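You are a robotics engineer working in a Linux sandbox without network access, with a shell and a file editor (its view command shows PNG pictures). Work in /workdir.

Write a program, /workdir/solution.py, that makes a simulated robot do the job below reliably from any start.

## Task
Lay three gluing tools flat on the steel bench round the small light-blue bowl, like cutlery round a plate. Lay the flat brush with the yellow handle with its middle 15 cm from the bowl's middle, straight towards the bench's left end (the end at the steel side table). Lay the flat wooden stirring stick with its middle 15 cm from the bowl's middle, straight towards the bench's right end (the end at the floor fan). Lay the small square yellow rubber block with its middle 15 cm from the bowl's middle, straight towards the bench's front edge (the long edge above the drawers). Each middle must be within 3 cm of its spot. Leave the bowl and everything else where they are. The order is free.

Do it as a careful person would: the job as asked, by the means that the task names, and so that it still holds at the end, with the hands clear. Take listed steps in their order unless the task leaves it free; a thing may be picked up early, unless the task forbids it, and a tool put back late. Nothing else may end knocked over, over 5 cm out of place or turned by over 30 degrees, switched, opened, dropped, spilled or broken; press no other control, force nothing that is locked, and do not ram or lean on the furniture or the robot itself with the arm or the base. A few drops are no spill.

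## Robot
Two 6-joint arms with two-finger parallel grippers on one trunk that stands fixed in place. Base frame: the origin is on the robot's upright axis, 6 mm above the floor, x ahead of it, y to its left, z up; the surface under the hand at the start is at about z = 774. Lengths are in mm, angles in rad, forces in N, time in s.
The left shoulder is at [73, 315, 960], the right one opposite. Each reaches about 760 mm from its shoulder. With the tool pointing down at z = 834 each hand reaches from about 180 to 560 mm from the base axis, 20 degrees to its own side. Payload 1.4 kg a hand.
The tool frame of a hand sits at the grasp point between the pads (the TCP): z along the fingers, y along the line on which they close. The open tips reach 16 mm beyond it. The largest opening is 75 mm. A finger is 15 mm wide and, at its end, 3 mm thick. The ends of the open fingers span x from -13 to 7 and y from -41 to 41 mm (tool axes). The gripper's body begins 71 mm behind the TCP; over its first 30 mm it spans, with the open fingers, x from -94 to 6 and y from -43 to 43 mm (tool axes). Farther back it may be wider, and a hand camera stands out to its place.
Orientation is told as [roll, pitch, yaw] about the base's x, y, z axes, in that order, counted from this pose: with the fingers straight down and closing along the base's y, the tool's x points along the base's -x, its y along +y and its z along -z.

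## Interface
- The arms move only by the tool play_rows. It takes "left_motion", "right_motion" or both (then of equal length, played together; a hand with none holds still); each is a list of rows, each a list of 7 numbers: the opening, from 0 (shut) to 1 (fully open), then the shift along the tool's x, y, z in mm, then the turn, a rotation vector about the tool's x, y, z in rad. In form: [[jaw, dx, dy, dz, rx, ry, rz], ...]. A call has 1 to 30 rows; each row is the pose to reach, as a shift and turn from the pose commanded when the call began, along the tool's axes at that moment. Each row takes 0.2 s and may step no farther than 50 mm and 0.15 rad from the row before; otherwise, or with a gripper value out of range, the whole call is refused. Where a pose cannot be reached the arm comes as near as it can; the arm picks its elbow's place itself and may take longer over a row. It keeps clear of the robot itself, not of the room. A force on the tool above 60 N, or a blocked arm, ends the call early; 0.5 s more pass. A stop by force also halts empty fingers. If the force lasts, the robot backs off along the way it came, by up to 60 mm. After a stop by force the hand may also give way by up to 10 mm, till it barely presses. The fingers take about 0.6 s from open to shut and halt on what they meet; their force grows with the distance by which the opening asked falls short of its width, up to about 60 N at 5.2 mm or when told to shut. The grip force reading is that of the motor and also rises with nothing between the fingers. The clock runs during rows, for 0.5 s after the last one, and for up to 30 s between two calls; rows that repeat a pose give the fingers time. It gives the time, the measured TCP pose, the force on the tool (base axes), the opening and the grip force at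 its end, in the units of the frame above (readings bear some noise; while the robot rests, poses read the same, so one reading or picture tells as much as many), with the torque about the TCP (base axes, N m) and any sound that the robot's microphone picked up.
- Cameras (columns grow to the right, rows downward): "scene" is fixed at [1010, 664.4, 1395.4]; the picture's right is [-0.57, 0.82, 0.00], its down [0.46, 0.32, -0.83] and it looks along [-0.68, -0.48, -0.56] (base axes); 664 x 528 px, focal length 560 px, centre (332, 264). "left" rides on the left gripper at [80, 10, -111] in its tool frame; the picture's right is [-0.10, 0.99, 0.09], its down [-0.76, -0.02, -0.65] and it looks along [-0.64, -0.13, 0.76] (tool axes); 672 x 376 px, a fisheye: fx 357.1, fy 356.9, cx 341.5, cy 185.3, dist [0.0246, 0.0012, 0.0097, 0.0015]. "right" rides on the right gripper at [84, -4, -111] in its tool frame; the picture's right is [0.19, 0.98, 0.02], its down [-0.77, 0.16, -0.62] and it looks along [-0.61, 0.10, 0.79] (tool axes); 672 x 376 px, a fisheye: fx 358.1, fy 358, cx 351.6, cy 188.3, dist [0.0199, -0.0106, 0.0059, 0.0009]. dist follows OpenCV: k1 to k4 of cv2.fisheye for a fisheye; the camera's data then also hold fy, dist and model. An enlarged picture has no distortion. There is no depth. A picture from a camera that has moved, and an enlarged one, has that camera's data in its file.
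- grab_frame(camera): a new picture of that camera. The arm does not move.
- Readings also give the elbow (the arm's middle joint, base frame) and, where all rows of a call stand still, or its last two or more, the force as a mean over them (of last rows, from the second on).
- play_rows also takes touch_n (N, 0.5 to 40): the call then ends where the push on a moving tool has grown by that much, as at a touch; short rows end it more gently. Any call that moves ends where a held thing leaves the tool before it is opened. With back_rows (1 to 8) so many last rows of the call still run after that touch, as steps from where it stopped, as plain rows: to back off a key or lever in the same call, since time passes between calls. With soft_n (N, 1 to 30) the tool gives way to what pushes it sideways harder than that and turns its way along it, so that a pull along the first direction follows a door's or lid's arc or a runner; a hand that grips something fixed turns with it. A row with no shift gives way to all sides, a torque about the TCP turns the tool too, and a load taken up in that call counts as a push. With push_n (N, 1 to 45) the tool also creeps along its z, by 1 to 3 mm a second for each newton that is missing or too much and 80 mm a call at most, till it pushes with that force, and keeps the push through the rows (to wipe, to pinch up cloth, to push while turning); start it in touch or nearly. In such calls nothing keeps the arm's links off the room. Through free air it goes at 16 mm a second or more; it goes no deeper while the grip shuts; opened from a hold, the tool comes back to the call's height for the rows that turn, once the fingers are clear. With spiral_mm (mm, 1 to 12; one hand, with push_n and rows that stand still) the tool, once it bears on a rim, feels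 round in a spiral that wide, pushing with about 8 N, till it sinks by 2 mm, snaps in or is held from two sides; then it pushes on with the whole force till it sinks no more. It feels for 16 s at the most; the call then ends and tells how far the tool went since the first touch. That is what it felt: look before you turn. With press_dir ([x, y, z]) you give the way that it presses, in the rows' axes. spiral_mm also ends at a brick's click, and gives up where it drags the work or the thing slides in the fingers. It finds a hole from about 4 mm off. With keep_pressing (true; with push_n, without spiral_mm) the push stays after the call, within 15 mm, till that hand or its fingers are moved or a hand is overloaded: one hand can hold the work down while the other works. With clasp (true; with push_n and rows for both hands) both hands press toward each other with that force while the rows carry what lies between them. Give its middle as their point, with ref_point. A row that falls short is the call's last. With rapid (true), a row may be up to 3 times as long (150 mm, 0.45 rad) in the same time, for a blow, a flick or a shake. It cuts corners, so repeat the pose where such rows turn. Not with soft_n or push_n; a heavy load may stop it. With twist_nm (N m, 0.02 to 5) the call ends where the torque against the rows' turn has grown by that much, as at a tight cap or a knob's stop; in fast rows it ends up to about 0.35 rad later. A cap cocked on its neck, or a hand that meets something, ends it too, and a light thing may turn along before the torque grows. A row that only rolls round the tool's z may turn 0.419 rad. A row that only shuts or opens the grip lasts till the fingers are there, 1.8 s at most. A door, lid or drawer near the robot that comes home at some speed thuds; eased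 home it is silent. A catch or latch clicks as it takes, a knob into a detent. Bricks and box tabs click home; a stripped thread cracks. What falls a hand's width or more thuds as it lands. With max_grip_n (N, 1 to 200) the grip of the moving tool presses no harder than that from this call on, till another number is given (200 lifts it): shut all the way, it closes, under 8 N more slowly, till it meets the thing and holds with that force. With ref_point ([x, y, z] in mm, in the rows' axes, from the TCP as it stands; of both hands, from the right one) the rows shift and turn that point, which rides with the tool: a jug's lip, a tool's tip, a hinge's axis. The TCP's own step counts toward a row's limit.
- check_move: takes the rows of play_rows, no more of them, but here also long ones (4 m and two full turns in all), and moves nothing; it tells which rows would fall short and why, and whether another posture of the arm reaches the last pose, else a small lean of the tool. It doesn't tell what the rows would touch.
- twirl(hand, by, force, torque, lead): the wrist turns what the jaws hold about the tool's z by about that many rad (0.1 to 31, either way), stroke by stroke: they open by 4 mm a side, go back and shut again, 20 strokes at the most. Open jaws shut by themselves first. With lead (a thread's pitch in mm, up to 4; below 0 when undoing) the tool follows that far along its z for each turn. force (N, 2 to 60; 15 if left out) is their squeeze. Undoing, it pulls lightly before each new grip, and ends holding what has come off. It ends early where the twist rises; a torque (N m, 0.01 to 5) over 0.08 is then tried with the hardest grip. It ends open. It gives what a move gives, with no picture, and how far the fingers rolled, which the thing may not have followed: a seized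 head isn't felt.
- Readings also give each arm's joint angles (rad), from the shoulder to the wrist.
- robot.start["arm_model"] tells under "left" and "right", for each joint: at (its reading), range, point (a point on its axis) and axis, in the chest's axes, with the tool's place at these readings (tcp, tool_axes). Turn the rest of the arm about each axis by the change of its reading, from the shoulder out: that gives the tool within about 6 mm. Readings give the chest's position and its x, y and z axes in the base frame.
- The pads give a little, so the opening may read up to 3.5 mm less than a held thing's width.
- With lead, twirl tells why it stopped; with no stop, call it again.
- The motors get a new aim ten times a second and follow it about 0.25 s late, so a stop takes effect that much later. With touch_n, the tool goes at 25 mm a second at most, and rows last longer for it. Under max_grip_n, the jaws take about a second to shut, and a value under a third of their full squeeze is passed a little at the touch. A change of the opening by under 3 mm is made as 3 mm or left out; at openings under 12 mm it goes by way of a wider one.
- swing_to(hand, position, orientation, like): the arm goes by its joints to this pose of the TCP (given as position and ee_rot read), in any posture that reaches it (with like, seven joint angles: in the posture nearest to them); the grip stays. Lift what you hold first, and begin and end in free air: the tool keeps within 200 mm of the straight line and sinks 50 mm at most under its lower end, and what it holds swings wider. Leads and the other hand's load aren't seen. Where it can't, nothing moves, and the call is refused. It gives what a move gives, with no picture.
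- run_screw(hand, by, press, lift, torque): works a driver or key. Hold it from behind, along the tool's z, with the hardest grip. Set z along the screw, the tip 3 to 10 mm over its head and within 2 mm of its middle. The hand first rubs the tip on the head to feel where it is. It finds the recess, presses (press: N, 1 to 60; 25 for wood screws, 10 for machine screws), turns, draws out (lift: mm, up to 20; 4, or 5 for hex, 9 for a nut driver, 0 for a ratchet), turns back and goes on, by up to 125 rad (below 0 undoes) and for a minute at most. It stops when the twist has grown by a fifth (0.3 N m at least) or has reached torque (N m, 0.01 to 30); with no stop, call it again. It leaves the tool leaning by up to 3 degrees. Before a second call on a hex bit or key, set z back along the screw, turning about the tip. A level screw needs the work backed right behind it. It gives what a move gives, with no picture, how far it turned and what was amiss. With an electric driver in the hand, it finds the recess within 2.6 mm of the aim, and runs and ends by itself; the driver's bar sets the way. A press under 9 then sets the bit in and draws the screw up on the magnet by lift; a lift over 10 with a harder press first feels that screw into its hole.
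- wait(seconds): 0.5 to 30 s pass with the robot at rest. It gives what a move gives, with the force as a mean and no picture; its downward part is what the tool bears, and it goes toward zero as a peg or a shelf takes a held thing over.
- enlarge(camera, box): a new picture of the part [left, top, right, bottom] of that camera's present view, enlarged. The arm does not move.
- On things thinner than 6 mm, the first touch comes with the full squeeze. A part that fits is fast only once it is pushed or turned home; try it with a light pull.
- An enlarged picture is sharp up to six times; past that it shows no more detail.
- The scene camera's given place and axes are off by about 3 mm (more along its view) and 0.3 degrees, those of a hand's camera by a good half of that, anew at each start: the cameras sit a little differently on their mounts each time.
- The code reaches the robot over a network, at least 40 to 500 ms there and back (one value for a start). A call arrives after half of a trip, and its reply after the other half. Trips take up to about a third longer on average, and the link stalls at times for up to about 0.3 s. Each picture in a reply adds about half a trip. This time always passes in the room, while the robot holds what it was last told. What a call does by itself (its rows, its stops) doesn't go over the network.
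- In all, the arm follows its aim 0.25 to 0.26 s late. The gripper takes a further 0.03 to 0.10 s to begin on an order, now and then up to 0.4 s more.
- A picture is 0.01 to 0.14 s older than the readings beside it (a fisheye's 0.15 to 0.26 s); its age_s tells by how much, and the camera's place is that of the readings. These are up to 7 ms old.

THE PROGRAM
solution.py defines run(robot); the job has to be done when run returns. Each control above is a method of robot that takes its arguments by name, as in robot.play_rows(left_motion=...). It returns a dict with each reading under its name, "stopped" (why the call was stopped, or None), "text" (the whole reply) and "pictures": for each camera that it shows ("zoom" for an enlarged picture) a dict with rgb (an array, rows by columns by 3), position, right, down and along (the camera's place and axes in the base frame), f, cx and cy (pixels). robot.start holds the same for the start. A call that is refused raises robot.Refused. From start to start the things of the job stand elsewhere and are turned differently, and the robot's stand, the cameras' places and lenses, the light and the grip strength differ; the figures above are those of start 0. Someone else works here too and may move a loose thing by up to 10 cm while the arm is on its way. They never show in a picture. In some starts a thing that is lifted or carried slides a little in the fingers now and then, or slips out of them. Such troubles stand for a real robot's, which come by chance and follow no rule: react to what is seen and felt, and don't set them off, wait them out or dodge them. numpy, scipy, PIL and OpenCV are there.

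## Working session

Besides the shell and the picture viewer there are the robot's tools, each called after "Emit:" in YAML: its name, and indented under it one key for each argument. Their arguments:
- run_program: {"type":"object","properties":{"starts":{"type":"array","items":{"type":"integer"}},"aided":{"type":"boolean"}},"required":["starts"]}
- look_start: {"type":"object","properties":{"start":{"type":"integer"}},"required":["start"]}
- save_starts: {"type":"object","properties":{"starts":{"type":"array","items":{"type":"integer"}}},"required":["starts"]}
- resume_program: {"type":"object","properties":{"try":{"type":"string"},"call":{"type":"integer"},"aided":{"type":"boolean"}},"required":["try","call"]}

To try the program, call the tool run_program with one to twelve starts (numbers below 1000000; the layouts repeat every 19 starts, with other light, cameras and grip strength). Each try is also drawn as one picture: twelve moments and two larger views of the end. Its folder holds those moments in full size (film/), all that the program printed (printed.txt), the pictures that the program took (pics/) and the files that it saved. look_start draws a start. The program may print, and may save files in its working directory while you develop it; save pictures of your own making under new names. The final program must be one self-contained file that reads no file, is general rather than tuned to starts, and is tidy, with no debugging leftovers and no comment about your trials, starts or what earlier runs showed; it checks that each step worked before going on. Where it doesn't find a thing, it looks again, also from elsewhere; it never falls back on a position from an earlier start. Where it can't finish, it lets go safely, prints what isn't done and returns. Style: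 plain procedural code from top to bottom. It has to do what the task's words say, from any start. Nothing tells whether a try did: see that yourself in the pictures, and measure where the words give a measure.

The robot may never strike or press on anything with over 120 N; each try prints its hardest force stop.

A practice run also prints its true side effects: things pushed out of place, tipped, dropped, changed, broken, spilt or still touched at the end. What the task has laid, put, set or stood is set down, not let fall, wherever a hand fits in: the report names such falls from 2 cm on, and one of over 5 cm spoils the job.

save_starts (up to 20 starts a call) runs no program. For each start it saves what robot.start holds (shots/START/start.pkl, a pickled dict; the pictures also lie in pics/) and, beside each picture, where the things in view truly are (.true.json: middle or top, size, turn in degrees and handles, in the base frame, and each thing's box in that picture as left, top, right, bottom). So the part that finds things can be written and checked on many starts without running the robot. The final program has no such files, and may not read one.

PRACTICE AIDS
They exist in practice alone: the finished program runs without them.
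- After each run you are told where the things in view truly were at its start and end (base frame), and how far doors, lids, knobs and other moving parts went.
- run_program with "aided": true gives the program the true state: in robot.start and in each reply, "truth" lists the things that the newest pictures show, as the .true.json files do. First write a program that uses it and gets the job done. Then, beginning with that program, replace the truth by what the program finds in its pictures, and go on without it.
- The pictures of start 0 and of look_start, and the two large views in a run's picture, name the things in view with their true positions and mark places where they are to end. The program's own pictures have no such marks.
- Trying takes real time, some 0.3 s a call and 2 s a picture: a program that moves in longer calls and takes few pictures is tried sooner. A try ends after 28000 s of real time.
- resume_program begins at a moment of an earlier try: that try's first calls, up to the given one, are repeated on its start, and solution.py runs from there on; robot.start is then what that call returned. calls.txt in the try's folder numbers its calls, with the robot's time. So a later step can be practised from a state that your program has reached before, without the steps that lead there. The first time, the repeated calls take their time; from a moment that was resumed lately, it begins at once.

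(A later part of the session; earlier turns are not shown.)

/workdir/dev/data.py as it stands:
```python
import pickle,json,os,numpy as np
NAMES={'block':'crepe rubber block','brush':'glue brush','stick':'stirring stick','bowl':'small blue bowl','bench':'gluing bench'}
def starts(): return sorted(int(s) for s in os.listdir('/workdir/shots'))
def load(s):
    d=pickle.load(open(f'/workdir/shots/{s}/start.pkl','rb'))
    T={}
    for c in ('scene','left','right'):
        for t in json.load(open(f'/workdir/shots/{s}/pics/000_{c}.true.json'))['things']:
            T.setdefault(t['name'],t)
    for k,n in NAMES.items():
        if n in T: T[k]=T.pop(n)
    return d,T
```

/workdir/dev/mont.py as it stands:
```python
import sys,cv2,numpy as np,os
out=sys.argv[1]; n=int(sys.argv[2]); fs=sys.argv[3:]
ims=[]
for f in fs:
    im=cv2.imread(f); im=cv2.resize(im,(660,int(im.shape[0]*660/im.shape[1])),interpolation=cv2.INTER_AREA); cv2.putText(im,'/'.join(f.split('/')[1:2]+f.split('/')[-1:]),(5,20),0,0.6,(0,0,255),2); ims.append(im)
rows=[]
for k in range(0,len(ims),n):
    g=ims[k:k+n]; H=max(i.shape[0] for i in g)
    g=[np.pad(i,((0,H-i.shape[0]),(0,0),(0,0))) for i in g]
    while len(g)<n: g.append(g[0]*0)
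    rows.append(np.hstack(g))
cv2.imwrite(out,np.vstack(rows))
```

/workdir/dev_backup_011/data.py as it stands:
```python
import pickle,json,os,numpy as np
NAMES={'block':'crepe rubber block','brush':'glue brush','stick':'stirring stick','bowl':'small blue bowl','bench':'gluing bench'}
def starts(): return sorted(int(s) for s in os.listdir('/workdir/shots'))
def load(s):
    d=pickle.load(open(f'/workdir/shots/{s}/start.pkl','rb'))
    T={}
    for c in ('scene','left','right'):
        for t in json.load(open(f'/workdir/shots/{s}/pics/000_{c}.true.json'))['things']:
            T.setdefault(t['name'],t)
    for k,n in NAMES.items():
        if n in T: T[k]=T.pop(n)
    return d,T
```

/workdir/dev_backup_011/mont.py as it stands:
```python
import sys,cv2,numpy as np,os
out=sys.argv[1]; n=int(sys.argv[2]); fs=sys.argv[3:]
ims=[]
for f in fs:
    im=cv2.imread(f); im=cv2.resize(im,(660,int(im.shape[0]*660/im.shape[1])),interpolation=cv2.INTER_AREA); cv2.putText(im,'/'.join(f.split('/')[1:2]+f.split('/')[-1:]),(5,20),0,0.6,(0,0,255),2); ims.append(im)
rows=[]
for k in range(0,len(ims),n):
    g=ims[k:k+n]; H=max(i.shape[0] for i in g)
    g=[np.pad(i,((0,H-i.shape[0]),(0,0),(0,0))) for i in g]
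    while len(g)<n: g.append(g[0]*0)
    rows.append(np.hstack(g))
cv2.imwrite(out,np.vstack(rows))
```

```bash
cd /workdir && cat dev/part_act.py; cat dev/score.py; cat dev/stats.py
```

```text
# ---------------------------------------------------------------- moving

def hand_pose(job, hand):
    """Fingertips and tool axes of a hand as last read."""
    axes = Rotation.from_euler("xyz", job["reading"][hand + "_ee_rot"]).as_matrix() @ DOWN
    return np.array(job["reading"][hand + "_position"]) + axes @ FINGERTIPS, axes


def row_to(job, hand, tips, axes):
    now_tips, now_axes = hand_pose(job, hand)
    shift = now_axes.T @ (tips - axes @ FINGERTIPS - now_tips) + FINGERTIPS
    turn = Rotation.from_matrix(now_axes.T @ axes).as_rotvec()
    return [float(v) for v in (job["opening"][hand] / FULL_OPENING, *shift, *turn)]


def play(job, hand, rows, **options):
    """Play rows with one hand. Gives why the robot stopped early, or None."""
    try:
        job["reading"] = job["robot"].play_rows(**{hand + "_motion": rows}, **options)
    except job["robot"].Refused as refusal:
        print("REFUSED", refusal)  # DEBUG
        return f"refused: {refusal}"
    r = job["reading"]; print("      ", r["time"], hand, hand_pose(job, hand)[0].round(1), r[hand + "_ee_rot"], r[hand + "_ft_force"], r[hand + "_finger_gap"], (r["stopped"] or "")[:90], [l for l in r["text"].split("\n") if not l.startswith(("left_", "right_", "chest", "time", "stopped", "left joints", "right joints"))])  # DEBUG
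    return job["reading"]["stopped"]


def move(job, hand, tips, axes, speed=170):
    """Take the fingertips straight to a pose, at up to speed mm a second. Gives why the robot stopped early, or None."""
    now_tips, now_axes = hand_pose(job, hand)
    turn = Rotation.from_matrix(now_axes.T @ axes).as_rotvec()
    count = int(np.clip(np.ceil(1.25 * max(np.linalg.norm(tips - now_tips) / (0.2 * speed), np.linalg.norm(turn) / 0.13)), 2, 30))
    even = np.arange(1, count + 1) / count
    eased = even - 0.25 * np.sin(2 * np.pi * even) / (2 * np.pi)
    rows = [row_to(job, hand, now_tips + share * (tips - now_tips), now_axes @ Rotation.from_rotvec(share * turn).as_matrix())
            for share in eased]
    return play(job, hand, rows)


def set_opening(job, hand, opening):
    job["opening"][hand] = opening
    play(job, hand, [[opening / FULL_OPENING, 0, 0, 0, 0, 0, 0]] * 3, max_grip_n=GRIP_FORCE)


def nudge_up(job, hand, distance):
    """Shift the hand's command straight up, or down if distance is negative. Gives the fingertips' height after it."""
    shift = hand_pose(job, hand)[1].T @ (distance * UP)
    count = 1 + int(abs(distance) / 12)
    play(job, hand, [[job["opening"][hand] / FULL_OPENING, *(shift * (i + 1) / count).tolist(), 0, 0, 0] for i in range(count)])
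    return hand_pose(job, hand)[0][2]


def touch_down(job, hand, tips, axes):
    """Lower the fingertips onto the bench near the point tips. Gives the height they rest at, or None if nothing is there.

    The force readings of a stretched arm are mostly friction, but the arm is soft:
    it has landed when it no longer follows small steps down.
    """
    if move(job, hand, tips, axes, speed=35):
        return None
    commanded = tips[2]
    heights = [hand_pose(job, hand)[0][2]]
    landed = False
    while not landed and heights[-1] > tips[2] - 25 and len(heights) < 12:
        heights.append(nudge_up(job, hand, -FEEL_STEP))
        commanded -= FEEL_STEP
        landed = len(heights) > 2 and heights[-3] - heights[-1] < FEEL_STEP / 2
    nudge_up(job, hand, heights[-1] - commanded - 2)
    return heights[-1] if landed else None


def withdraw(job, hand):
    """Raise the hand clear of everything on the bench."""
    tips, axes = hand_pose(job, hand)
    if tips[2] < job["z"] + SIGHT_HEIGHT - 10:
        move(job, hand, np.r_[tips[:2], job["z"] + SIGHT_HEIGHT + 5], axes, speed=70)
    if tips[2] < job["z"] + TRAVEL_HEIGHT - 10:
        move(job, hand, np.r_[tips[:2] + 30 * axes[:2, 0], job["z"] + TRAVEL_HEIGHT], axes)


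def hides(job, points):
    """How much an arm through these points hides the things and their spots from the scene camera."""
    targets = [put_at(np.array([share * SIZE[name][0], 0, 0]), place) for name, place in job["places"].items() for share in (-0.5, 0, 0.5)]
    if job["edge"] is not None:
        targets += [spot(job, name) + share * SIZE[name][0] * heading(job["back"]) for name in TOOLS for share in (-0.5, 0, 0.5)]
    eye = job["robot"].start["pictures"]["scene"]["position"]
    return sum(max(0, 110 - cdist(np.linspace(eye, target, 50), points).min()) for target in targets)


def park(job, hand, keep_off=None):
    """Rest a hand where it hides least, away from the other arm or from the points keep_off."""
    if keep_off is None:
        other = OTHER_HAND[hand]
        keep_off = arm_points(other, *hand_pose(job, other))

    def cost(pose):
        points = arm_points(hand, *pose)
        return (hides(job, points) + 20 * max(0, ARM_GAP - cdist(points, keep_off).min())
                + 0.02 * np.linalg.norm(pose[0] - hand_pose(job, hand)[0]))

    withdraw(job, hand)
    job["opening"][hand] = FULL_OPENING
    move(job, hand, *min((rest_pose(job, hand, outward) for outward in (-0.7, -0.35, 0.0, 0.35, 0.7, 1.05)), key=cost))


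def make_room(job, hand, poses):
    """Move the idle arm away if this hand's arm would come near it on its way through these poses."""
    idle = OTHER_HAND[hand]
    halfway = ((hand_pose(job, hand)[0] + poses[0][0]) / 2, poses[0][1])
    working = np.concatenate([arm_points(hand, *pose) for pose in [halfway] + poses])
    if cdist(arm_points(idle, *hand_pose(job, idle)), working).min() < ARM_GAP:
        park(job, idle, np.r_[working, arm_points(hand, *hand_pose(job, hand))])


# ---------------------------------------------------------------- the job

def holds(job, plan):
    low, high = HELD_GAP[plan["name"]]
    return low < job["reading"][plan["hand"] + "_finger_gap"] < high


def aim_error(job, plan, place):
    """How far the fingers are from the planned grip: along the hand, across it, and in yaw."""
    tips, axes = hand_pose(job, plan["hand"])
    yaw = np.arctan2(-axes[0, 1], axes[1, 1])
    offset = grip_pose(plan, place)[0] - tips
    error = np.abs([offset @ heading(yaw), offset @ heading(yaw + np.pi / 2), wrap(place[3] + plan["turn"] - yaw)])
    print("   aim", error.round(2))  # DEBUG
    return error


def line_up(job, plan):
    """Bring the open fingers over the tool by the hand's camera. Gives its place as this arm reads it, or None."""
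    hand, name = plan["hand"], plan["name"]
    place = job["places"][name]
    job["opening"][hand] = opening_for(job, name)
    if move(job, hand, *approach_pose(plan, place)) or bowl_has_moved(job):
        return None
    for _ in range(4):
        if move(job, hand, *grip_pose(plan, place, SIGHT_HEIGHT), speed=55):
            return None
        place = sight(job, plan, place, 10)
        if place is None:
            job["unsighted"].add(name)
            return None
        if (aim_error(job, plan, place) < [plan["slack"], 5, 0.07]).all():
            break
    return place


def pick(job, plan):
    """Take the tool. Gives its place as this arm reads it, or None if that failed."""
    hand = plan["hand"]
    place = line_up(job, plan)
    if place is None:
        return None
    for leeway in (1.0, 1.2, 1.4):
        height = touch_down(job, hand, *grip_pose(plan, place))
        if height is None or height > job["z"] + 25:
            return None
        place = sight(job, plan, np.r_[place[:2], height, place[3]], 4)
        if place is None or bowl_has_moved(job):
            return None
        if (aim_error(job, plan, place) < leeway * np.array([plan["slack"], 10, 0.2])).all():
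            set_opening(job, hand, 0)
            if not holds(job, plan):
                return None
            job["touches"].append(height)
            return place
        tips, axes = hand_pose(job, hand)
        if move(job, hand, tips + (SIGHT_HEIGHT + 8) * UP, axes, speed=70) or move(job, hand, *grip_pose(plan, place, SIGHT_HEIGHT), speed=55):
            return None
    return None


def lay(job, plan, taken):
    """Carry the held tool from the place where it was taken and set it down. True if it stayed in the fingers."""
    hand, name = plan["hand"], plan["name"]
    start = job["places"][name]
    shift = np.r_[(taken - start)[:3], 0]  # from the scene camera's view to this arm's readings
    print("   shift", shift)  # DEBUG
    if apart(taken, start) > 28:  # too far for that: the tool was moved after it was seen
        start, shift = taken - shift * [0, 0, 1, 0], shift * [0, 0, 1, 0]
    plan = {**plan, "grip": (hand_pose(job, hand)[0] - taken[:3]) @ heading(taken[3])}
    route, height = carry_route(job, plan, start, plan["end"])
    tips, axes = hand_pose(job, hand)
    poses = [(tips + SIGHT_HEIGHT * UP, axes)]
    if height > SIGHT_HEIGHT:
        poses += [grip_pose(plan, place + shift, height, 20) for place in [start] + route]
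    else:
        poses += [grip_pose(plan, place + shift, height) for place in route]
    end = route[-1] + shift
    for pose in poses + [grip_pose(plan, end, 20)]:
        if move(job, hand, *pose, speed=90) or not holds(job, plan):
            return False
    return touch_down(job, hand, *grip_pose(plan, end)) is not None and holds(job, plan)


def let_go(job, plan, set_down):
    """Open the hand and rest it. What it holds is lowered to the bench first, unless it is set down already."""
    hand = plan["hand"]
    if job["opening"][hand] == 0:
        tips, axes = hand_pose(job, hand)
        if job["reading"][hand + "_finger_gap"] > 3 and not set_down:
            touch_down(job, hand, np.r_[tips[:2], min(tips[2], job["z"])], axes)
        set_opening(job, hand, OPENING[plan["name"]])
    park(job, hand)


def left_to_do(job, missing):
    """The tools that are in view, worth another try, and not yet set down on their spots."""
    names = []
    for name in TOOLS:
        if name in missing or job["tries"][name] >= MAX_TRIES:
            continue
        limit = GOOD_MISS if job["laid"][name] < 2 else ALLOWED_MISS
        if not job["laid"][name] or miss(job, name) > limit:
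            names.append(name)
    return names


def run(robot):
    job = {"robot": robot, "reading": robot.start, "opening": dict.fromkeys(ARM_BASE, FULL_OPENING),
           "z": BENCH_HEIGHT, "touches": [], "back": None, "edge": None, "places": {}, "unsighted": set(),
           "tries": dict.fromkeys(TOOLS, 0), "laid": dict.fromkeys(TOOLS, 0)}
    missing = locate_things(job)
    while "bowl" not in missing:
        print("STATE", job["z"], {n: p.round(2).tolist() for n, p in job["places"].items()}, {n: round(miss(job, n), 1) for n in TOOLS if n in job["places"]}, missing)  # DEBUG
        plan = next_plan(job, left_to_do(job, missing))
        if plan is None:
            break
        name = plan["name"]
        job["tries"][name] += 1
        taken = pick(job, plan)
        set_down = taken is not None and lay(job, plan, taken)
        if set_down:
            job["laid"][name] += 1
            job["places"][name] = plan["end"]
        elif taken is None:
            print(f"I didn't get hold of the {name}.")
        else:
            job["laid"][name] = 0
            print(f"The {name} didn't get to its spot in the fingers.")
        let_go(job, plan, set_down)
        missing = locate_things(job)
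    for name in TOOLS:
        if "bowl" in missing or name in missing:
            print(f"Not done: the {name}; I can't find {'the bowl' if 'bowl' in missing else 'it'}.")
        else:
            verdict = "Done" if miss(job, name) <= ALLOWED_MISS else "Not done"
            print(f"{verdict}: the {name} lies {miss(job, name):.0f} mm from its spot.")
"""stdin lines: start brushx brushy stickx sticky blockx blocky [bowlx bowly]"""
import sys
from data import *
B={7:(510,582),8:(757.2,26.5),9:(496,626)}
for l in sys.stdin:
    v=[float(x) for x in l.split()]
    if not v: continue
    s=int(v[0]); T=load(s%19)[1]; a=np.radians(T['bench']['yaw']+90)
    b=np.array(v[7:9] if len(v)>7 else B.get(s%19) or T['bowl']['centre'][:2])
    e=[np.linalg.norm(np.array(v[1+2*i:3+2*i])-b-150*np.array([np.cos(a+t),np.sin(a+t)])) for i,t in enumerate((np.pi/2,-np.pi/2,np.pi))]
    print(s,s%19,'brush %.0f stick %.0f block %.0f'%tuple(e),'OK' if max(e)<30 else 'FAIL')
import sys,glob,re,ast
for d in sorted(sum((glob.glob(f'/workdir/runs/{p}*') for p in sys.argv[1:]),[])):
    try: L=open(d+'/debug.txt').read().split('\n')
    except: continue
    out=[];cur=None;m=[]
    for l in L:
        if l.startswith('   plan') or (l.startswith('   check {') and 'every row' in l): cur=re.search(r"'name': '(\w+)', 'hand': '(\w)",l).groups(); slip=False; lean=re.search(r"'lean': ([\d.]+)",l).group(1)
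        if 'left the tool' in l: slip=True
        if l.startswith('   match'):
            w=l.split(); m.append(f"{w[1][:2]}{float(w[2]):.2f}")
        if l.startswith('STATE') and cur:
            miss=ast.literal_eval(re.findall(r"\{[^{}]*\}",l)[1])
            out.append(f"{cur[0][:2]}/{cur[1]}{lean}:{miss.get(cur[0]):.0f}{'S' if slip else ''}")
    print(d.split('/')[-1],' '.join(out),'|',' '.join(m[:14]))
```

Emit:
run_program:
  starts: [34,47,900019,37,44,5005,40,42,46,35,41,45]
  aided: false

```text
start 34: the program ran to its end; ended at 168 s after 117 calls; force stops 0; side effects: none; picture: runs/015_start34/film.png
truly, at the start (base frame, mm): glue brush middle [501.0, 290.0, 795.0], turned 19.0 degrees; gluing bench middle [727.0, -202.0, 399.0], turned -94.0 degrees; stirring stick middle [358.0, -405.0, 793.0], turned -23.0 degrees; crepe rubber block middle [255.0, 186.0, 802.0], turned 59.0 degrees; small blue bowl middle [493.0, -32.0, 815.0], turned -94.0 degrees; open upper on the side table middle [441.0, 708.0, 810.0]; screw cap middle [582.0, -389.0, 993.0], turned -50.0 degrees; bottle of glue middle [582.0, -389.0, 893.0], turned -50.0 degrees; blue foam offcut middle [486.0, -463.0, 791.0]
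truly, at the end (base frame, mm): glue brush middle [504.0, 116.0, 795.0], turned -3.0 degrees; gluing bench middle [727.0, -202.0, 399.0], turned -94.0 degrees; stirring stick middle [486.0, -171.0, 793.0], turned -2.0 degrees; crepe rubber block middle [339.0, -27.0, 802.0], turned 88.0 degrees; small blue bowl middle [493.0, -32.0, 815.0], turned -94.0 degrees; screw cap middle [582.0, -389.0, 993.0], turned -50.0 degrees; bottle of glue middle [582.0, -389.0, 893.0], turned -50.0 degrees
truly, parts that move: top drawer slides from 0 (shut) to 360 (open) mm: 0 at the start, 0 to 0 on the way, 0 at the end; middle drawer slides from 0 (shut) to 360 (open) mm: 0 at the start, 0 to 0 on the way, 0 at the end
VARIANT hidden when laid
Done: the block lies 10 mm from its spot.
Done: the brush lies 1 mm from its spot.
Done: the stick lies 1 mm from its spot.

start 47: the program ran to its end; ended at 149 s after 117 calls; force stops 0; side effects: none; picture: runs/015_start47/film.png
truly, at the start (base frame, mm): glue brush middle [205.0, 700.0, 788.0], turned 73.0 degrees; gluing bench middle [860.0, 606.0, 392.0], turned -41.0 degrees; stirring stick middle [584.0, 362.0, 786.0], turned 24.0 degrees; crepe rubber block middle [264.0, 623.0, 795.0], turned 85.0 degrees; open upper on the side table middle [-42.0, 916.0, 803.0]; small blue bowl middle [496.0, 626.0, 808.0], turned -41.0 degrees
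truly, at the end (base frame, mm): glue brush middle [382.0, 722.0, 788.0], turned 52.0 degrees; gluing bench middle [860.0, 606.0, 392.0], turned -41.0 degrees; stirring stick middle [614.0, 521.0, 786.0], turned 50.0 degrees; crepe rubber block middle [401.0, 513.0, 795.0], turned 50.0 degrees; small blue bowl middle [496.0, 626.0, 808.0], turned -41.0 degrees
truly, parts that move: top drawer slides from 0 (shut) to 360 (open) mm: 0 at the start, 0 to 0 on the way, 0 at the end
VARIANT hidden when laid
Done: the block lies 4 mm from its spot.
Done: the brush lies 0 mm from its spot.
Done: the stick lies 0 mm from its spot.

start 900019: the program ran to its end; ended at 164 s after 123 calls; force stops 0; side effects: none; picture: runs/015_start900019/film.png
truly, at the start (base frame, mm): glue brush middle [619.0, 398.0, 790.0], turned -7.0 degrees; gluing bench middle [975.0, -186.0, 394.0], turned -96.0 degrees; stirring stick middle [524.0, -281.0, 788.0], turned -15.0 degrees; crepe rubber block middle [592.0, 119.0, 796.0], turned -21.0 degrees
truly, at the end (base frame, mm): glue brush middle [783.0, 180.0, 790.0], turned -5.0 degrees; gluing bench middle [975.0, -186.0, 394.0], turned -96.0 degrees; stirring stick middle [750.0, -115.0, 788.0], turned 7.0 degrees; crepe rubber block middle [603.0, 40.0, 796.0], turned -7.0 degrees
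truly, parts that move: top drawer slides from 0 (shut) to 360 (open) mm: 0 at the start, 0 to 0 on the way, 0 at the end; middle drawer slides from 0 (shut) to 360 (open) mm: 0 at the start, 0 to 0 on the way, 0 at the end
VARIANT hidden when laid
Done: the block lies 11 mm from its spot.
Done: the brush lies 0 mm from its spot.
Done: the stick lies 1 mm from its spot.

start 37: the program ran to its end; ended at 258 s after 206 calls; force stops 0; side effects: none; picture: runs/015_start37/film.png
truly, at the start (base frame, mm): glue brush middle [419.0, 341.0, 780.0], turned 28.0 degrees; gluing bench middle [848.0, -184.0, 384.0], turned -86.0 degrees; stirring stick middle [428.0, -162.0, 778.0], turned -5.0 degrees; crepe rubber block middle [367.0, 131.0, 787.0], turned 27.0 degrees; small blue bowl middle [570.0, 94.0, 799.0], turned -86.0 degrees; open upper on the side table middle [440.0, 679.0, 795.0]
truly, at the end (base frame, mm): glue brush middle [557.0, 243.0, 780.0], turned 2.0 degrees; gluing bench middle [848.0, -184.0, 384.0], turned -86.0 degrees; stirring stick middle [605.0, -68.0, 778.0], turned -9.0 degrees; crepe rubber block middle [424.0, 83.0, 787.0], turned 94.0 degrees; small blue bowl middle [570.0, 94.0, 799.0], turned -86.0 degrees; top drawer middle [473.0, -545.0, 643.0], slid to 0.0 (shut 0.0, open 360.0); open upper on the side table middle [440.0, 679.0, 795.0]
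truly, parts that move: top drawer slides from 0 (shut) to 360 (open) mm: 0 at the start, 0 to 0 on the way, 0 at the end
VARIANT hidden at first
Done: the block lies 5 mm from its spot.
Done: the brush lies 3 mm from its spot.
Done: the stick lies 14 mm from its spot.

start 44: the program ran to its end; ended at 338 s after 258 calls; force stops 0; side effects: none; picture: runs/015_start44/film.png
truly, at the start (base frame, mm): glue brush middle [617.0, -359.0, 793.0], turned -49.0 degrees; gluing bench middle [462.0, -969.0, 397.0], turned -134.0 degrees; stirring stick middle [198.0, -755.0, 791.0], turned -60.0 degrees; crepe rubber block middle [434.0, -302.0, 799.0], turned 119.0 degrees; small blue bowl middle [493.0, -609.0, 812.0], turned -134.0 degrees
truly, at the end (base frame, mm): glue brush middle [598.0, -503.0, 793.0], turned -47.0 degrees; gluing bench middle [462.0, -969.0, 397.0], turned -134.0 degrees; stirring stick middle [400.0, -719.0, 791.0], turned -48.0 degrees; crepe rubber block middle [381.0, -503.0, 799.0], turned 42.0 degrees; small blue bowl middle [493.0, -609.0, 812.0], turned -134.0 degrees
truly, parts that move: top drawer slides from 0 (shut) to 360 (open) mm: 0 at the start, 0 to 0 on the way, 0 at the end
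VARIANT hidden at first
Done: the block lies 4 mm from its spot.
Done: the brush lies 7 mm from its spot.
Done: the stick lies 12 mm from its spot.

start 5005: the program ran to its end; ended at 330 s after 249 calls; force stops 0; side effects: none; picture: runs/015_start5005/film.png
truly, at the start (base frame, mm): glue brush middle [619.0, 398.0, 790.0], turned -7.0 degrees; gluing bench middle [975.0, -186.0, 394.0], turned -96.0 degrees; stirring stick middle [524.0, -281.0, 788.0], turned -15.0 degrees; crepe rubber block middle [592.0, 119.0, 796.0], turned -21.0 degrees
truly, at the end (base frame, mm): glue brush middle [785.0, 173.0, 790.0], turned -7.0 degrees; gluing bench middle [975.0, -186.0, 394.0], turned -96.0 degrees; stirring stick middle [751.0, -118.0, 788.0], turned -5.0 degrees; crepe rubber block middle [609.0, 39.0, 796.0], turned -8.0 degrees
truly, parts that move: top drawer slides from 0 (shut) to 360 (open) mm: 0 at the start, 0 to 0 on the way, 0 at the end; middle drawer slides from 0 (shut) to 360 (open) mm: 0 at the start, 0 to 0 on the way, 0 at the end
VARIANT hidden at first
Done: the block lies 3 mm from its spot.
Done: the brush lies 11 mm from its spot.
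Done: the stick lies 11 mm from its spot.

start 40: the program ran to its end; ended at 231 s after 183 calls; force stops 0; side effects: none; picture: runs/015_start40/film.png
truly, at the start (base frame, mm): glue brush middle [304.0, 336.0, 779.0], turned 10.0 degrees; gluing bench middle [816.0, -60.0, 383.0], turned -83.0 degrees; stirring stick middle [385.0, -264.0, 777.0], turned 3.0 degrees; crepe rubber block middle [392.0, 278.0, 786.0], turned 89.0 degrees; small blue bowl middle [540.0, 168.0, 798.0], turned -83.0 degrees
truly, at the end (base frame, mm): glue brush middle [525.0, 324.0, 779.0], turned 5.0 degrees; gluing bench middle [816.0, -60.0, 383.0], turned -83.0 degrees; stirring stick middle [570.0, 38.0, 777.0], turned 7.0 degrees; crepe rubber block middle [392.0, 163.0, 786.0], turned 96.0 degrees; small blue bowl middle [540.0, 168.0, 798.0], turned -83.0 degrees
truly, parts that move: top drawer slides from 0 (shut) to 360 (open) mm: 0 at the start, 0 to 0 on the way, 0 at the end; middle drawer slides from 0 (shut) to 360 (open) mm: 0 at the start, 0 to 0 on the way, 0 at the end
VARIANT hand camera blind
I didn't get hold of the block.
I didn't get hold of the brush.
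I didn't get hold of the stick.
I didn't get hold of the stick.
Done: the block lies 13 mm from its spot.
Done: the brush lies 6 mm from its spot.
Done: the stick lies 20 mm from its spot.

start 42: the program ran to its end; ended at 390 s after 266 calls; force stops 0; side effects: none; picture: runs/015_start42/film.png
truly, at the start (base frame, mm): glue brush middle [341.0, 479.0, 782.0], turned -5.0 degrees; gluing bench middle [767.0, -116.0, 386.0], turned -86.0 degrees; stirring stick middle [367.0, -288.0, 780.0], turned -30.0 degrees; crepe rubber block middle [270.0, 231.0, 788.0], turned 110.0 degrees; small blue bowl middle [536.0, 66.0, 801.0], turned -86.0 degrees
truly, at the end (base frame, mm): glue brush middle [341.0, 479.0, 782.0], turned -5.0 degrees; gluing bench middle [767.0, -116.0, 386.0], turned -86.0 degrees; stirring stick middle [552.0, -78.0, 780.0], turned 5.0 degrees; crepe rubber block middle [385.0, 69.0, 788.0], turned -173.0 degrees; open upper on the side table middle [358.0, 746.0, 796.0]; blue foam offcut middle [565.0, -407.0, 778.0]; screw cap middle [695.0, -284.0, 979.0], turned 27.0 degrees; small blue bowl middle [536.0, 66.0, 801.0], turned -86.0 degrees; bottle of glue middle [695.0, -284.0, 880.0], turned 27.0 degrees; top drawer middle [393.0, -477.0, 645.0], slid to 0.0 (shut 0.0, open 360.0)
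truly, parts that move: top drawer slides from 0 (shut) to 360 (open) mm: 0 at the start, 0 to 0 on the way, 0 at the end; middle drawer slides from 0 (shut) to 360 (open) mm: 0 at the start, 0 to 0 on the way, 0 at the end
VARIANT hand camera blind
I didn't get hold of the block.
I didn't get hold of the block.
I didn't get hold of the brush.
I didn't get hold of the brush.
I didn't get hold of the brush.
I didn't get hold of the stick.
I didn't get hold of the brush.
I didn't get hold of the brush.
I didn't get hold of the brush.
I didn't get hold of the brush.
Done: the block lies 11 mm from its spot.
Not done: the brush lies 319 mm from its spot.
Done: the stick lies 8 mm from its spot.

start 46: the program ran to its end; ended at 162 s after 118 calls; force stops 0; side effects: none; picture: runs/015_start46/film.png
truly, at the start (base frame, mm): glue brush middle [619.0, 398.0, 790.0], turned -7.0 degrees; gluing bench middle [975.0, -186.0, 394.0], turned -96.0 degrees; stirring stick middle [524.0, -281.0, 788.0], turned -15.0 degrees; crepe rubber block middle [592.0, 119.0, 796.0], turned -21.0 degrees
truly, at the end (base frame, mm): glue brush middle [783.0, 173.0, 790.0], turned -6.0 degrees; gluing bench middle [975.0, -186.0, 394.0], turned -96.0 degrees; stirring stick middle [748.0, -123.0, 788.0], turned 7.0 degrees; crepe rubber block middle [608.0, 42.0, 796.0], turned -6.0 degrees
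truly, parts that move: top drawer slides from 0 (shut) to 360 (open) mm: 0 at the start, 0 to 0 on the way, 0 at the end; middle drawer slides from 0 (shut) to 360 (open) mm: 0 at the start, 0 to 0 on the way, 0 at the end
VARIANT hand camera blind
I didn't get hold of the block.
I didn't get hold of the brush.
I didn't get hold of the stick.
Done: the block lies 2 mm from its spot.
Done: the brush lies 8 mm from its spot.
Done: the stick lies 5 mm from its spot.

start 35: the program ran to its end; ended at 261 s after 192 calls; force stops 0; side effects: none; picture: runs/015_start35/film.png
truly, at the start (base frame, mm): glue brush middle [435.0, 228.0, 781.0], turned 7.0 degrees; gluing bench middle [745.0, -321.0, 385.0], turned -96.0 degrees; stirring stick middle [403.0, -343.0, 779.0], turned -34.0 degrees; crepe rubber block middle [343.0, 72.0, 788.0], turned 129.0 degrees; open upper on the side table middle [489.0, 598.0, 796.0]; small blue bowl middle [494.0, -45.0, 800.0], turned -96.0 degrees
truly, at the end (base frame, mm): glue brush middle [511.0, 100.0, 781.0], turned -7.0 degrees; gluing bench middle [745.0, -321.0, 385.0], turned -96.0 degrees; stirring stick middle [482.0, -197.0, 779.0], turned -6.0 degrees; crepe rubber block middle [342.0, -33.0, 788.0], turned 173.0 degrees; small blue bowl middle [494.0, -45.0, 800.0], turned -96.0 degrees
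truly, parts that move: top drawer slides from 0 (shut) to 360 (open) mm: 0 at the start, 0 to 0 on the way, 0 at the end; middle drawer slides from 0 (shut) to 360 (open) mm: 0 at the start, 0 to 0 on the way, 0 at the end
VARIANT set aside
ASIDE block 3
ASIDE brush 5
ASIDE stick 5
ASIDE brush 3
ASIDE stick 3
ASIDE stick 2
Done: the block lies 6 mm from its spot.
Done: the brush lies 5 mm from its spot.
Done: the stick lies 3 mm from its spot.

start 41: the program ran to its end; ended at 250 s after 175 calls; force stops 0; side effects: none; picture: runs/015_start41/film.png
truly, at the start (base frame, mm): glue brush middle [550.0, 401.0, 785.0], turned 23.0 degrees; gluing bench middle [826.0, -147.0, 389.0], turned -88.0 degrees; stirring stick middle [390.0, -116.0, 783.0], turned -34.0 degrees; crepe rubber block middle [437.0, 257.0, 791.0], turned 119.0 degrees; open upper on the side table middle [445.0, 728.0, 799.0]; small blue bowl middle [588.0, 104.0, 804.0], turned -88.0 degrees
truly, at the end (base frame, mm): glue brush middle [587.0, 258.0, 785.0], turned 1.0 degrees; gluing bench middle [826.0, -147.0, 389.0], turned -88.0 degrees; stirring stick middle [601.0, -44.0, 783.0], turned 4.0 degrees; crepe rubber block middle [441.0, 99.0, 791.0], turned 91.0 degrees; small blue bowl middle [588.0, 104.0, 804.0], turned -88.0 degrees; blue foam offcut middle [614.0, -432.0, 781.0]
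truly, parts that move: top drawer slides from 0 (shut) to 360 (open) mm: 0 at the start, 0 to 0 on the way, 0 at the end
VARIANT set aside
ASIDE block 5
ASIDE brush 4
ASIDE stick 3
ASIDE brush 6
ASIDE stick 5
ASIDE stick 3
Done: the block lies 3 mm from its spot.
Done: the brush lies 7 mm from its spot.
Done: the stick lies 8 mm from its spot.

start 45: the program ran to its end; ended at 370 s after 213 calls; force stops 0; side effects: none; picture: runs/015_start45/film.png
truly, at the start (base frame, mm): glue brush middle [247.0, 719.0, 789.0], turned 68.0 degrees; gluing bench middle [883.0, 516.0, 393.0], turned -49.0 degrees; stirring stick middle [628.0, 112.0, 787.0], turned 34.0 degrees; crepe rubber block middle [267.0, 610.0, 796.0], turned 75.0 degrees
truly, at the end (base frame, mm): glue brush middle [415.0, 700.0, 789.0], turned 39.0 degrees; gluing bench middle [883.0, 516.0, 393.0], turned -49.0 degrees; stirring stick middle [614.0, 467.0, 787.0], turned 41.0 degrees; crepe rubber block middle [394.0, 490.0, 796.0], turned 131.0 degrees; small blue bowl middle [510.0, 582.0, 808.0], turned -49.0 degrees
truly, parts that move: top drawer slides from 0 (shut) to 360 (open) mm: 0 at the start, 0 to 0 on the way, 0 at the end; middle drawer slides from 0 (shut) to 360 (open) mm: 0 at the start, 0 to 0 on the way, 0 at the end
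VARIANT set aside
ASIDE block 10
ASIDE brush 5
ASIDE stick 7
ASIDE brush 7
ASIDE stick 8
The brush didn't get to its spot in the fingers.
ASIDE stick 7
Done: the block lies 7 mm from its spot.
Done: the brush lies 2 mm from its spot.
Done: the stick lies 3 mm from its spot.
```

```bash
cd /workdir/dev && python3 score.py <<'E'
34 504 116 486 -171 339 -27
47 382 722 614 521 401 513
900019 783 180 750 -115 603 40
37 557 243 605 -68 424 83
44 598 -503 400 -719 381 -503
5005 785 173 751 -118 609 39
40 525 324 570 38 392 163
42 341 479 552 -78 385 69
46 783 173 748 -123 608 42
35 511 100 482 -197 342 -33
41 587 258 601 -44 441 99
45 415 700 614 467 394 490
E
grep -n "brush" ../runs/015_start42/debug.txt | head -30; awk '/plan.*brush/{c++} c==2' ../runs/015_start42/debug.txt | cut -c1-220 | head -50
```

```text
34 15 brush 2 stick 11 block 7 OK
47 9 brush 3 stick 8 block 3 OK
900019 8 brush 11 stick 11 block 5 OK
37 18 brush 3 stick 27 block 4 OK
44 6 brush 2 stick 11 block 4 OK
5005 8 brush 12 stick 11 block 3 OK
40 2 brush 8 stick 22 block 13 OK
42 4 brush 322 stick 8 block 14 FAIL
46 8 brush 10 stick 6 block 0 OK
35 16 brush 4 stick 5 block 5 OK
41 3 brush 6 stick 8 block 3 OK
45 7 brush 6 stick 6 block 7 OK
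6:   match brush 0.912 [340.14 476.02 780.     6.21] [ 0.56  0.35 -1.03] False
7:   match brush 0.681 [281.02 480.75 780.     3.06] [ 0.55  0.33 -1.04] False
8:   survey scene brush [340.14 476.02 780.     6.21]
11:STATE 780 {'bowl': [533.43, 67.54, 780.0, 0.94], 'block': [270.58, 230.12, 780.0, 0.35], 'brush': [340.14, 476.02, 780.0, 6.21], 'stick': [364.48, -283.59, 780.0, 2.62]} {'block': 205.9, 'brush': 317.4, 'stick': 269.1} []
23:   survey scene brush [338.9  476.58 780.     6.22]
25:STATE 780 {'bowl': [533.41, 66.94, 780.0, 2.94], 'block': [270.85, 230.26, 780.0, 0.36], 'brush': [338.9, 476.58, 780.0, 6.22], 'stick': [362.83, -283.83, 780.0, 2.62]} {'block': 206.3, 'brush': 319.1, 'stick': 269.9} []
55:   survey scene brush [339.99 476.32 781.08   6.22]
57:STATE 781.0829247933784 {'bowl': [534.16, 67.53, 781.08, 0.48], 'block': [392.8, 75.11, 781.08, 0.14], 'brush': [339.99, 476.32, 781.08, 6.22], 'stick': [365.38, -283.77, 781.08, 2.62]} {'block': 18.9, 'brush': 318.2, 'stick': 269.1} []
68:   survey scene brush [339.99 476.32 781.08   6.22]
70:STATE 781.0829247933784 {'bowl': [534.06, 67.43, 781.08, 1.01], 'block': [391.15, 74.36, 781.08, 0.13], 'brush': [339.99, 476.32, 781.08, 6.22], 'stick': [363.68, -283.08, 781.08, 2.62]} {'block': 17.7, 'brush': 318.2, 'stick': 269.5} []
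71:   plan {'name': 'brush', 'hand': 'left', 'turn': 0, 'lean': 0.31, 'grip': -48, 'slack': 15, 'end': array([524.64, 217.14, 781.08,   0.06]), 'cost': 3.59}
81:   survey scene brush [339.82 475.73 781.08   6.2 ]
83:STATE 781.0829247933784 {'bowl': [534.16, 67.33, 781.08, 1.06], 'block': [391.13, 74.23, 781.08, 0.13], 'brush': [339.82, 475.73, 781.08, 6.2], 'stick': [365.36, -283.86, 781.08, 2.62]} {'block': 17.6, 'brush': 318.0, 'stick': 269.0} []
113:   survey scene brush [340.68 475.93 782.18   6.21]
115:STATE 782.1753333182274 {'bowl': [534.85, 67.88, 782.18, 1.25], 'block': [386.06, 70.64, 782.18, 0.14], 'brush': [340.68, 475.93, 782.18, 6.21], 'stick': [365.75, -281.96, 782.18, 2.62]} {'block': 12.2, 'brush': 317.6, 'stick': 268.2} []
116:   plan {'name': 'brush', 'hand': 'left', 'turn': 0, 'lean': 0.31, 'grip': -48, 'slack': 15, 'end': array([525.43, 217.59, 782.18,   0.06]), 'cost': 3.62}
141:   survey scene brush [340.66 475.9  782.18   6.21]
143:STATE 782.1753333182274 {'bowl': [534.81, 67.84, 782.18, 2.94], 'block': [384.82, 69.88, 782.18, 0.14], 'brush': [340.66, 475.9, 782.18, 6.21], 'stick': [364.8, -281.93, 782.18, 2.62]} {'block': 11.5, 'brush': 317.6, 'stick': 268.7} []
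144:   plan {'name': 'brush', 'hand': 'left', 'turn': 0, 'lean': 0.31, 'grip': -48, 'slack': 15, 'end': array([525.39, 217.55, 782.18,   0.06]), 'cost': 3.61}
169:   survey scene brush [340.61 475.55 782.18   6.2 ]
171:STATE 782.1753333182274 {'bowl': [534.76, 67.97, 782.18, 2.7], 'block': [385.02, 70.03, 782.18, 0.13], 'brush': [340.61, 475.55, 782.18, 6.2], 'stick': [366.23, -282.61, 782.18, 2.62]} {'block': 11.5, 'brush': 317.2, 'stick': 268.4} []
182:   survey scene brush [340.87 475.55 782.18   6.2 ]
184:STATE 782.1753333182274 {'bowl': [534.72, 67.92, 782.18, 1.32], 'block': [385.03, 69.96, 782.18, 0.13], 'brush': [340.87, 475.55, 782.18, 6.2], 'stick': [365.97, -282.56, 782.18, 2.62]} {'block': 11.5, 'brush': 317.1, 'stick': 268.4} []
185:   plan {'name': 'brush', 'hand': 'left', 'turn': 0, 'lean': 0.31, 'grip': -48, 'slack': 15, 'end': array([525.3 , 217.62, 782.18,   0.06]), 'cost': 3.67}
210:   survey scene brush [340.94 475.83 782.18   6.21]
212:STATE 782.1753333182274 {'bowl': [534.77, 67.89, 782.18, 1.05], 'block': [384.87, 69.86, 782.18, 0.13], 'brush': [340.94, 475.83, 782.18, 6.21], 'stick': [366.3, -282.64, 782.18, 2.63]} {'block': 11.4, 'brush': 317.3, 'stick': 268.3} []
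244:   survey scene brush [340.14 475.56 781.08   6.2 ]
246:STATE 781.0829247933784 {'bowl': [534.11, 67.43, 781.08, 2.72], 'block': [383.84, 69.32, 781.08, 0.12], 'brush': [340.14, 475.56, 781.08, 6.2], 'stick': [548.69, -75.32, 781.08, 0.08]} {'block': 11.3, 'brush': 317.6, 'stick': 8.7} []
247:   plan {'name': 'brush', 'hand': 'left', 'turn': 0, 'lean': 0.31, 'grip': -48, 'slack': 15, 'end': array([524.69, 217.13, 781.08,   0.06]), 'cost': 3.7}
272:   survey scene brush [340.61 475.68 781.08   6.2 ]
   plan {'name': 'brush', 'hand': 'left', 'turn': 0, 'lean': 0.31, 'grip': -48, 'slack': 15, 'end': array([525.43, 217.59, 782.18,   0.06]), 'cost': 3.62}
   check every row is in reach
       120.0 left [261.8 478.8 881.7] [-0.009, -0.309, -0.082] [-1.7, -3.7, -1.2] 74.9  []
   bowl 0.9604307464927939 [534.93  67.77 782.18   1.2 ] 0.7576516202930037
       122.6 left [298.3 483.9 827.9] [0.002, -0.332, -0.075] [-0.6, 0.2, 1.7] 74.9  []
   aim [5.14 4.85 0.  ]
       126.8 left [291.5 479.4 781.6] [-0.003, -0.312, -0.075] [-1.5, -0.1, 2.7] 74.9  []
       127.6 left [291.7 479.8 779.2] [-0.002, -0.314, -0.075] [-1.0, -0.7, 5.3] 74.9  []
       128.4 left [291.7 479.8 778.8] [-0.002, -0.312, -0.075] [-2.1, -1.0, 9.2] 74.9  []
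       129.2 left [291.9 480.1 778.2] [-0.002, -0.312, -0.075] [-4.1, 0.2, 12.7] 74.9  []
       130.0 left [291.7 480.  779.2] [-0.002, -0.312, -0.075] [2.4, 3.2, 5.2] 74.9  []
   bowl 0.9626717417878826 [534.82  67.85 782.18   0.98] 0.7661061827170644
   aim [1.15 0.43 0.  ]
       138.3 left [291.9 480.2 779.2] [-0.003, -0.316, -0.07] [-1.6, 3.7, 4.2] 70.2  []
       139.3 left [291.9 480.2 779.2] [-0.003, -0.316, -0.07] [-2.5, 3.3, 3.9] 70.2  []
       140.1 left [291.9 480.3 778.7] [-0.004, -0.316, -0.068] [-2.1, 2.7, 9.8] 70.2  []
       141.4 left [292.  480.7 778. ] [-0.005, -0.316, -0.068] [-2.9, 4.2, 15.2] 70.2  []
       142.2 left [291.9 480.6 779. ] [-0.004, -0.317, -0.068] [-1.3, 4.4, 9.4] 70.2  []
       148.2 left [291.9 480.6 778.9] [-0.004, -0.317, -0.068] [-1.3, 4.4, 10.4] 70.2  []
       150.3 left [288.  476.3 814.9] [-0.01, -0.295, -0.068] [-1.5, 0.0, -1.7] 56.2  []
       151.5 left [263.1 481.6 882.2] [-0.003, -0.314, -0.066] [1.3, -0.2, -3.1] 56.2  []
       153.8 left [259.8 468.6 970.9] [-0.005, -0.117, 0.689] [-1.0, -0.8, -1.5] 74.9  []
   bowl 0.9596238273286873 [534.81  67.84 782.18   2.94] 0.7631135725828974
   survey scene bowl [534.81  67.84 782.18   2.94]
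   survey scene block [384.82  69.88 782.18   0.14]
   survey scene brush [340.66 475.9  782.18   6.21]
   survey scene stick [ 364.8  -281.93  782.18    2.62]
STATE 782.1753333182274 {'bowl': [534.81, 67.84, 782.18, 2.94], 'block': [384.82, 69.88, 782.18, 0.14], 'brush': [340.66, 475.9, 782.18, 6.21], 'stick': [364.8, -281.93, 782.18, 2.62]} {'block': 11.5, 'brush': 317.6, 'st
```

```bash
cd /workdir/runs/015_start42 && ls pics | head -80; grep -n "" calls.txt | sed -n 85,115p | cut -c1-200
```

```text
000_left.json
000_left.png
000_right.json
000_right.png
000_scene.json
000_scene.png
001_scene.json
001_scene.png
002_zoom.json
002_zoom.png
003_zoom.json
003_zoom.png
004_zoom.json
004_zoom.png
009_scene.json
009_scene.png
012_left.json
012_left.png
016_scene.json
016_scene.png
019_scene.json
019_scene.png
022_left.json
022_left.png
029_left.json
029_left.png
030_scene.json
030_scene.png
046_scene.json
046_scene.png
047_zoom.json
047_zoom.png
051_scene.json
051_scene.png
054_left.json
054_left.png
058_scene.json
058_scene.png
062_scene.json
062_scene.png
065_left.json
065_left.png
069_scene.json
069_scene.png
073_scene.json
073_scene.png
076_left.json
076_left.png
083_left.json
083_left.png
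084_scene.json
084_scene.png
099_scene.json
099_scene.png
100_zoom.json
100_zoom.png
104_scene.json
104_scene.png
107_left.json
107_left.png
115_left.json
115_left.png
116_scene.json
116_scene.png
128_scene.json
128_scene.png
131_scene.json
131_scene.png
134_left.json
134_left.png
142_left.json
142_left.png
143_scene.json
143_scene.png
155_scene.json
155_scene.png
158_scene.json
158_scene.png
161_right.json
161_right.png
85:85 113.8 s grab_frame
86:86 114.8 s enlarge
87:87 116.7 s check_move
88:88 120.0 s play_rows
89:89 120.2 s grab_frame
90:90 122.6 s play_rows
91:91 123.7 s wait
92:92 123.8 s grab_frame
93:93 126.8 s play_rows
94:94 127.6 s play_rows
95:95 128.4 s play_rows
96:96 129.2 s play_rows
97:97 130.0 s play_rows
98:98 131.1 s wait
99:99 131.2 s grab_frame
100:100 131.9 s grab_frame
101:101 138.3 s play_rows
102:102 139.3 s play_rows
103:103 140.1 s play_rows
104:104 141.4 s play_rows
105:105 142.2 s play_rows
106:106 148.2 s play_rows
107:107 150.3 s play_rows
108:108 151.5 s play_rows
109:109 153.8 s play_rows
110:110 153.8 s grab_frame
111:111 156.7 s check_move
112:112 158.9 s play_rows
113:113 159.0 s grab_frame
114:114 161.5 s play_rows
115:115 162.6 s wait
```

```bash
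cd /workdir/runs/015_start42 && python3 ../../dev/mont.py /tmp/m.png 2 pics/107_left.png pics/115_left.png pics/116_scene.png pics/104_scene.png
```

```text
(no output)
```

View /tmp/m.png

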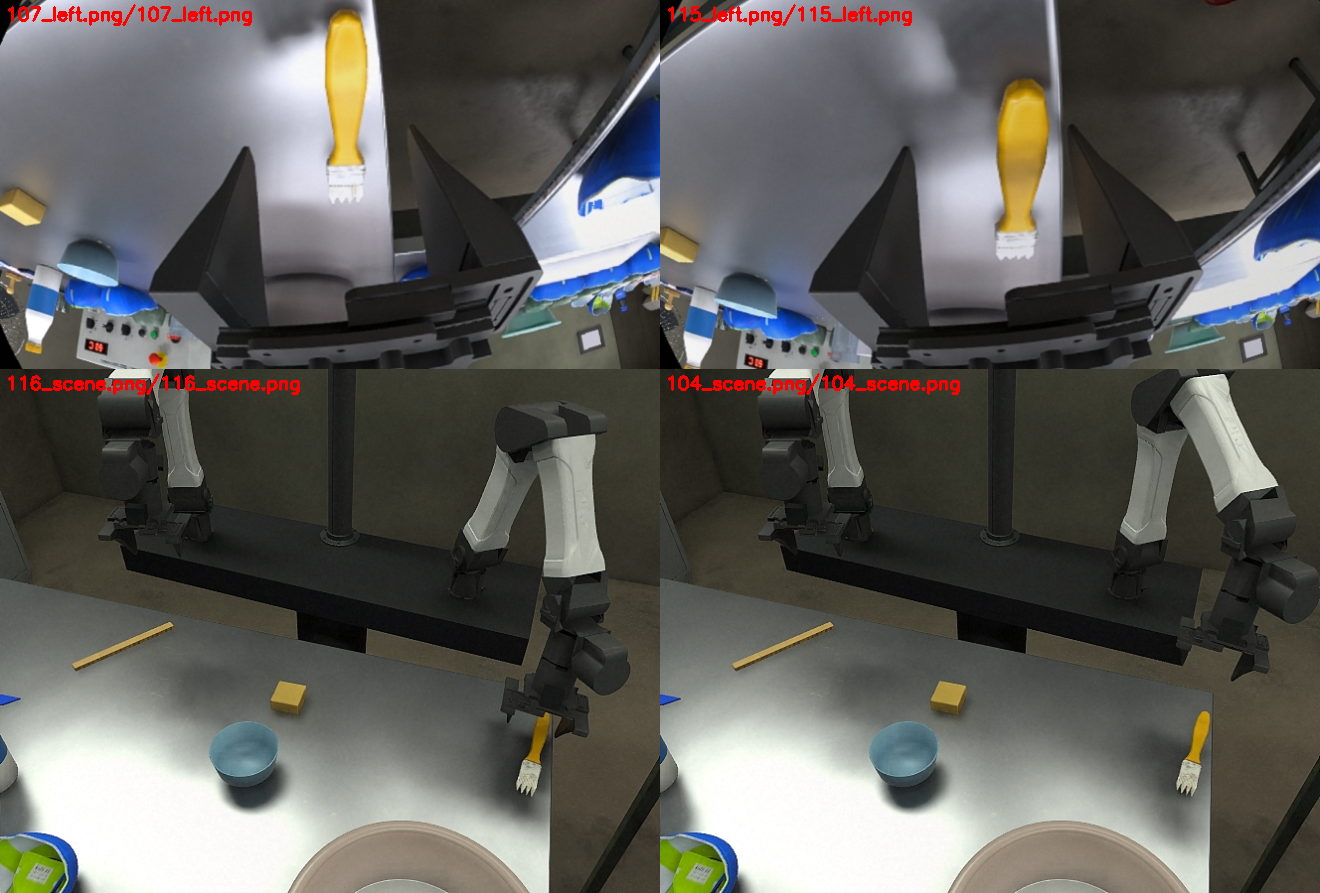

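```bash
cd /workdir/dev && cat data.py | head -40; python3 - <<'E'
from data import *
import json
for s in range(19):
    T=load(s)[1]; b=T['bench']; a=np.radians(b['yaw'])
    if s==0: print(b)
    ex=np.array([np.cos(a),np.sin(a)]); ey=np.array([-np.sin(a),np.cos(a)])
    out=[]
    for n,g in (('brush',-48),('stick',0),('block',0)):
        t=T[n]; y=np.radians(t['yaw']); p=np.array(t['centre'][:2])+g*np.array([np.cos(y),np.sin(y)])-b['centre'][:2]
        out.append(f"{n} left {b['size'][0]/2+p@ex:6.0f} front {b['size'][1]/2+p@ey:5.0f}")
    print(s,' | '.join(out))
E
ls ../runs | grep -E "start(4|23|99|2018|1011)$"
```

```text
import pickle,json,os,numpy as np
NAMES={'block':'crepe rubber block','brush':'glue brush','stick':'stirring stick','bowl':'small blue bowl','bench':'gluing bench'}
def starts(): return sorted(int(s) for s in os.listdir('/workdir/shots'))
def load(s):
    d=pickle.load(open(f'/workdir/shots/{s}/start.pkl','rb'))
    T={}
    for c in ('scene','left','right'):
        for t in json.load(open(f'/workdir/shots/{s}/pics/000_{c}.true.json'))['things']:
            T.setdefault(t['name'],t)
    for k,n in NAMES.items():
        if n in T: T[k]=T.pop(n)
    return d,T
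{'name': 'gluing bench', 'centre': [813.0, -203.0, 384.0], 'size': [1300.0, 1070.0, 780.0], 'yaw': -91.0, 'tilt': 0, 'foot_top_z': [-6.0, 774.0], 'box': [0, 151, 478, 528]}
0 brush left     35 front   184 | stick left    696 front   203 | block left    180 front   136
1 brush left     37 front   107 | stick left    915 front   142 | block left    246 front    45
2 brush left    197 front    27 | stick left    800 front    82 | block left    263 front   155
3 brush left    110 front   233 | stick left    604 front   100 | block left    233 front   160
4 brush left     19 front   104 | stick left    794 front   124 | block left    269 front    63
5 brush left    133 front    78 | stick left    825 front   149 | block left    381 front    31
6 brush left    100 front   176 | stick left    680 front   196 | block left    190 front    52
7 brush left    101 front   145 | stick left    788 front    78 | block left    175 front   132
8 brush left    106 front    72 | stick left    792 front    96 | block left    387 front   122
9 brush left    114 front   132 | stick left    602 front   170 | block left    189 front   157
10 brush left     68 front   208 | stick left    749 front   181 | block left    127 front    50
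11 brush left    212 front   143 | stick left    636 front   214 | block left    237 front    47
12 brush left     33 front   224 | stick left    647 front   149 | block left    262 front    41
13 brush left    301 front    78 | stick left    779 front   193 | block left    394 front    84
14 brush left     86 front   121 | stick left    682 front   172 | block left    185 front   125
15 brush left    194 front   231 | stick left    878 front   181 | block left    296 front    37
16 brush left    147 front   123 | stick left    708 front   197 | block left    301 front    94
17 brush left    110 front   206 | stick left    580 front   194 | block left    326 front    72
18 brush left    116 front   100 | stick left    599 front   118 | block left    302 front    77
012_start99
014_start2018
```

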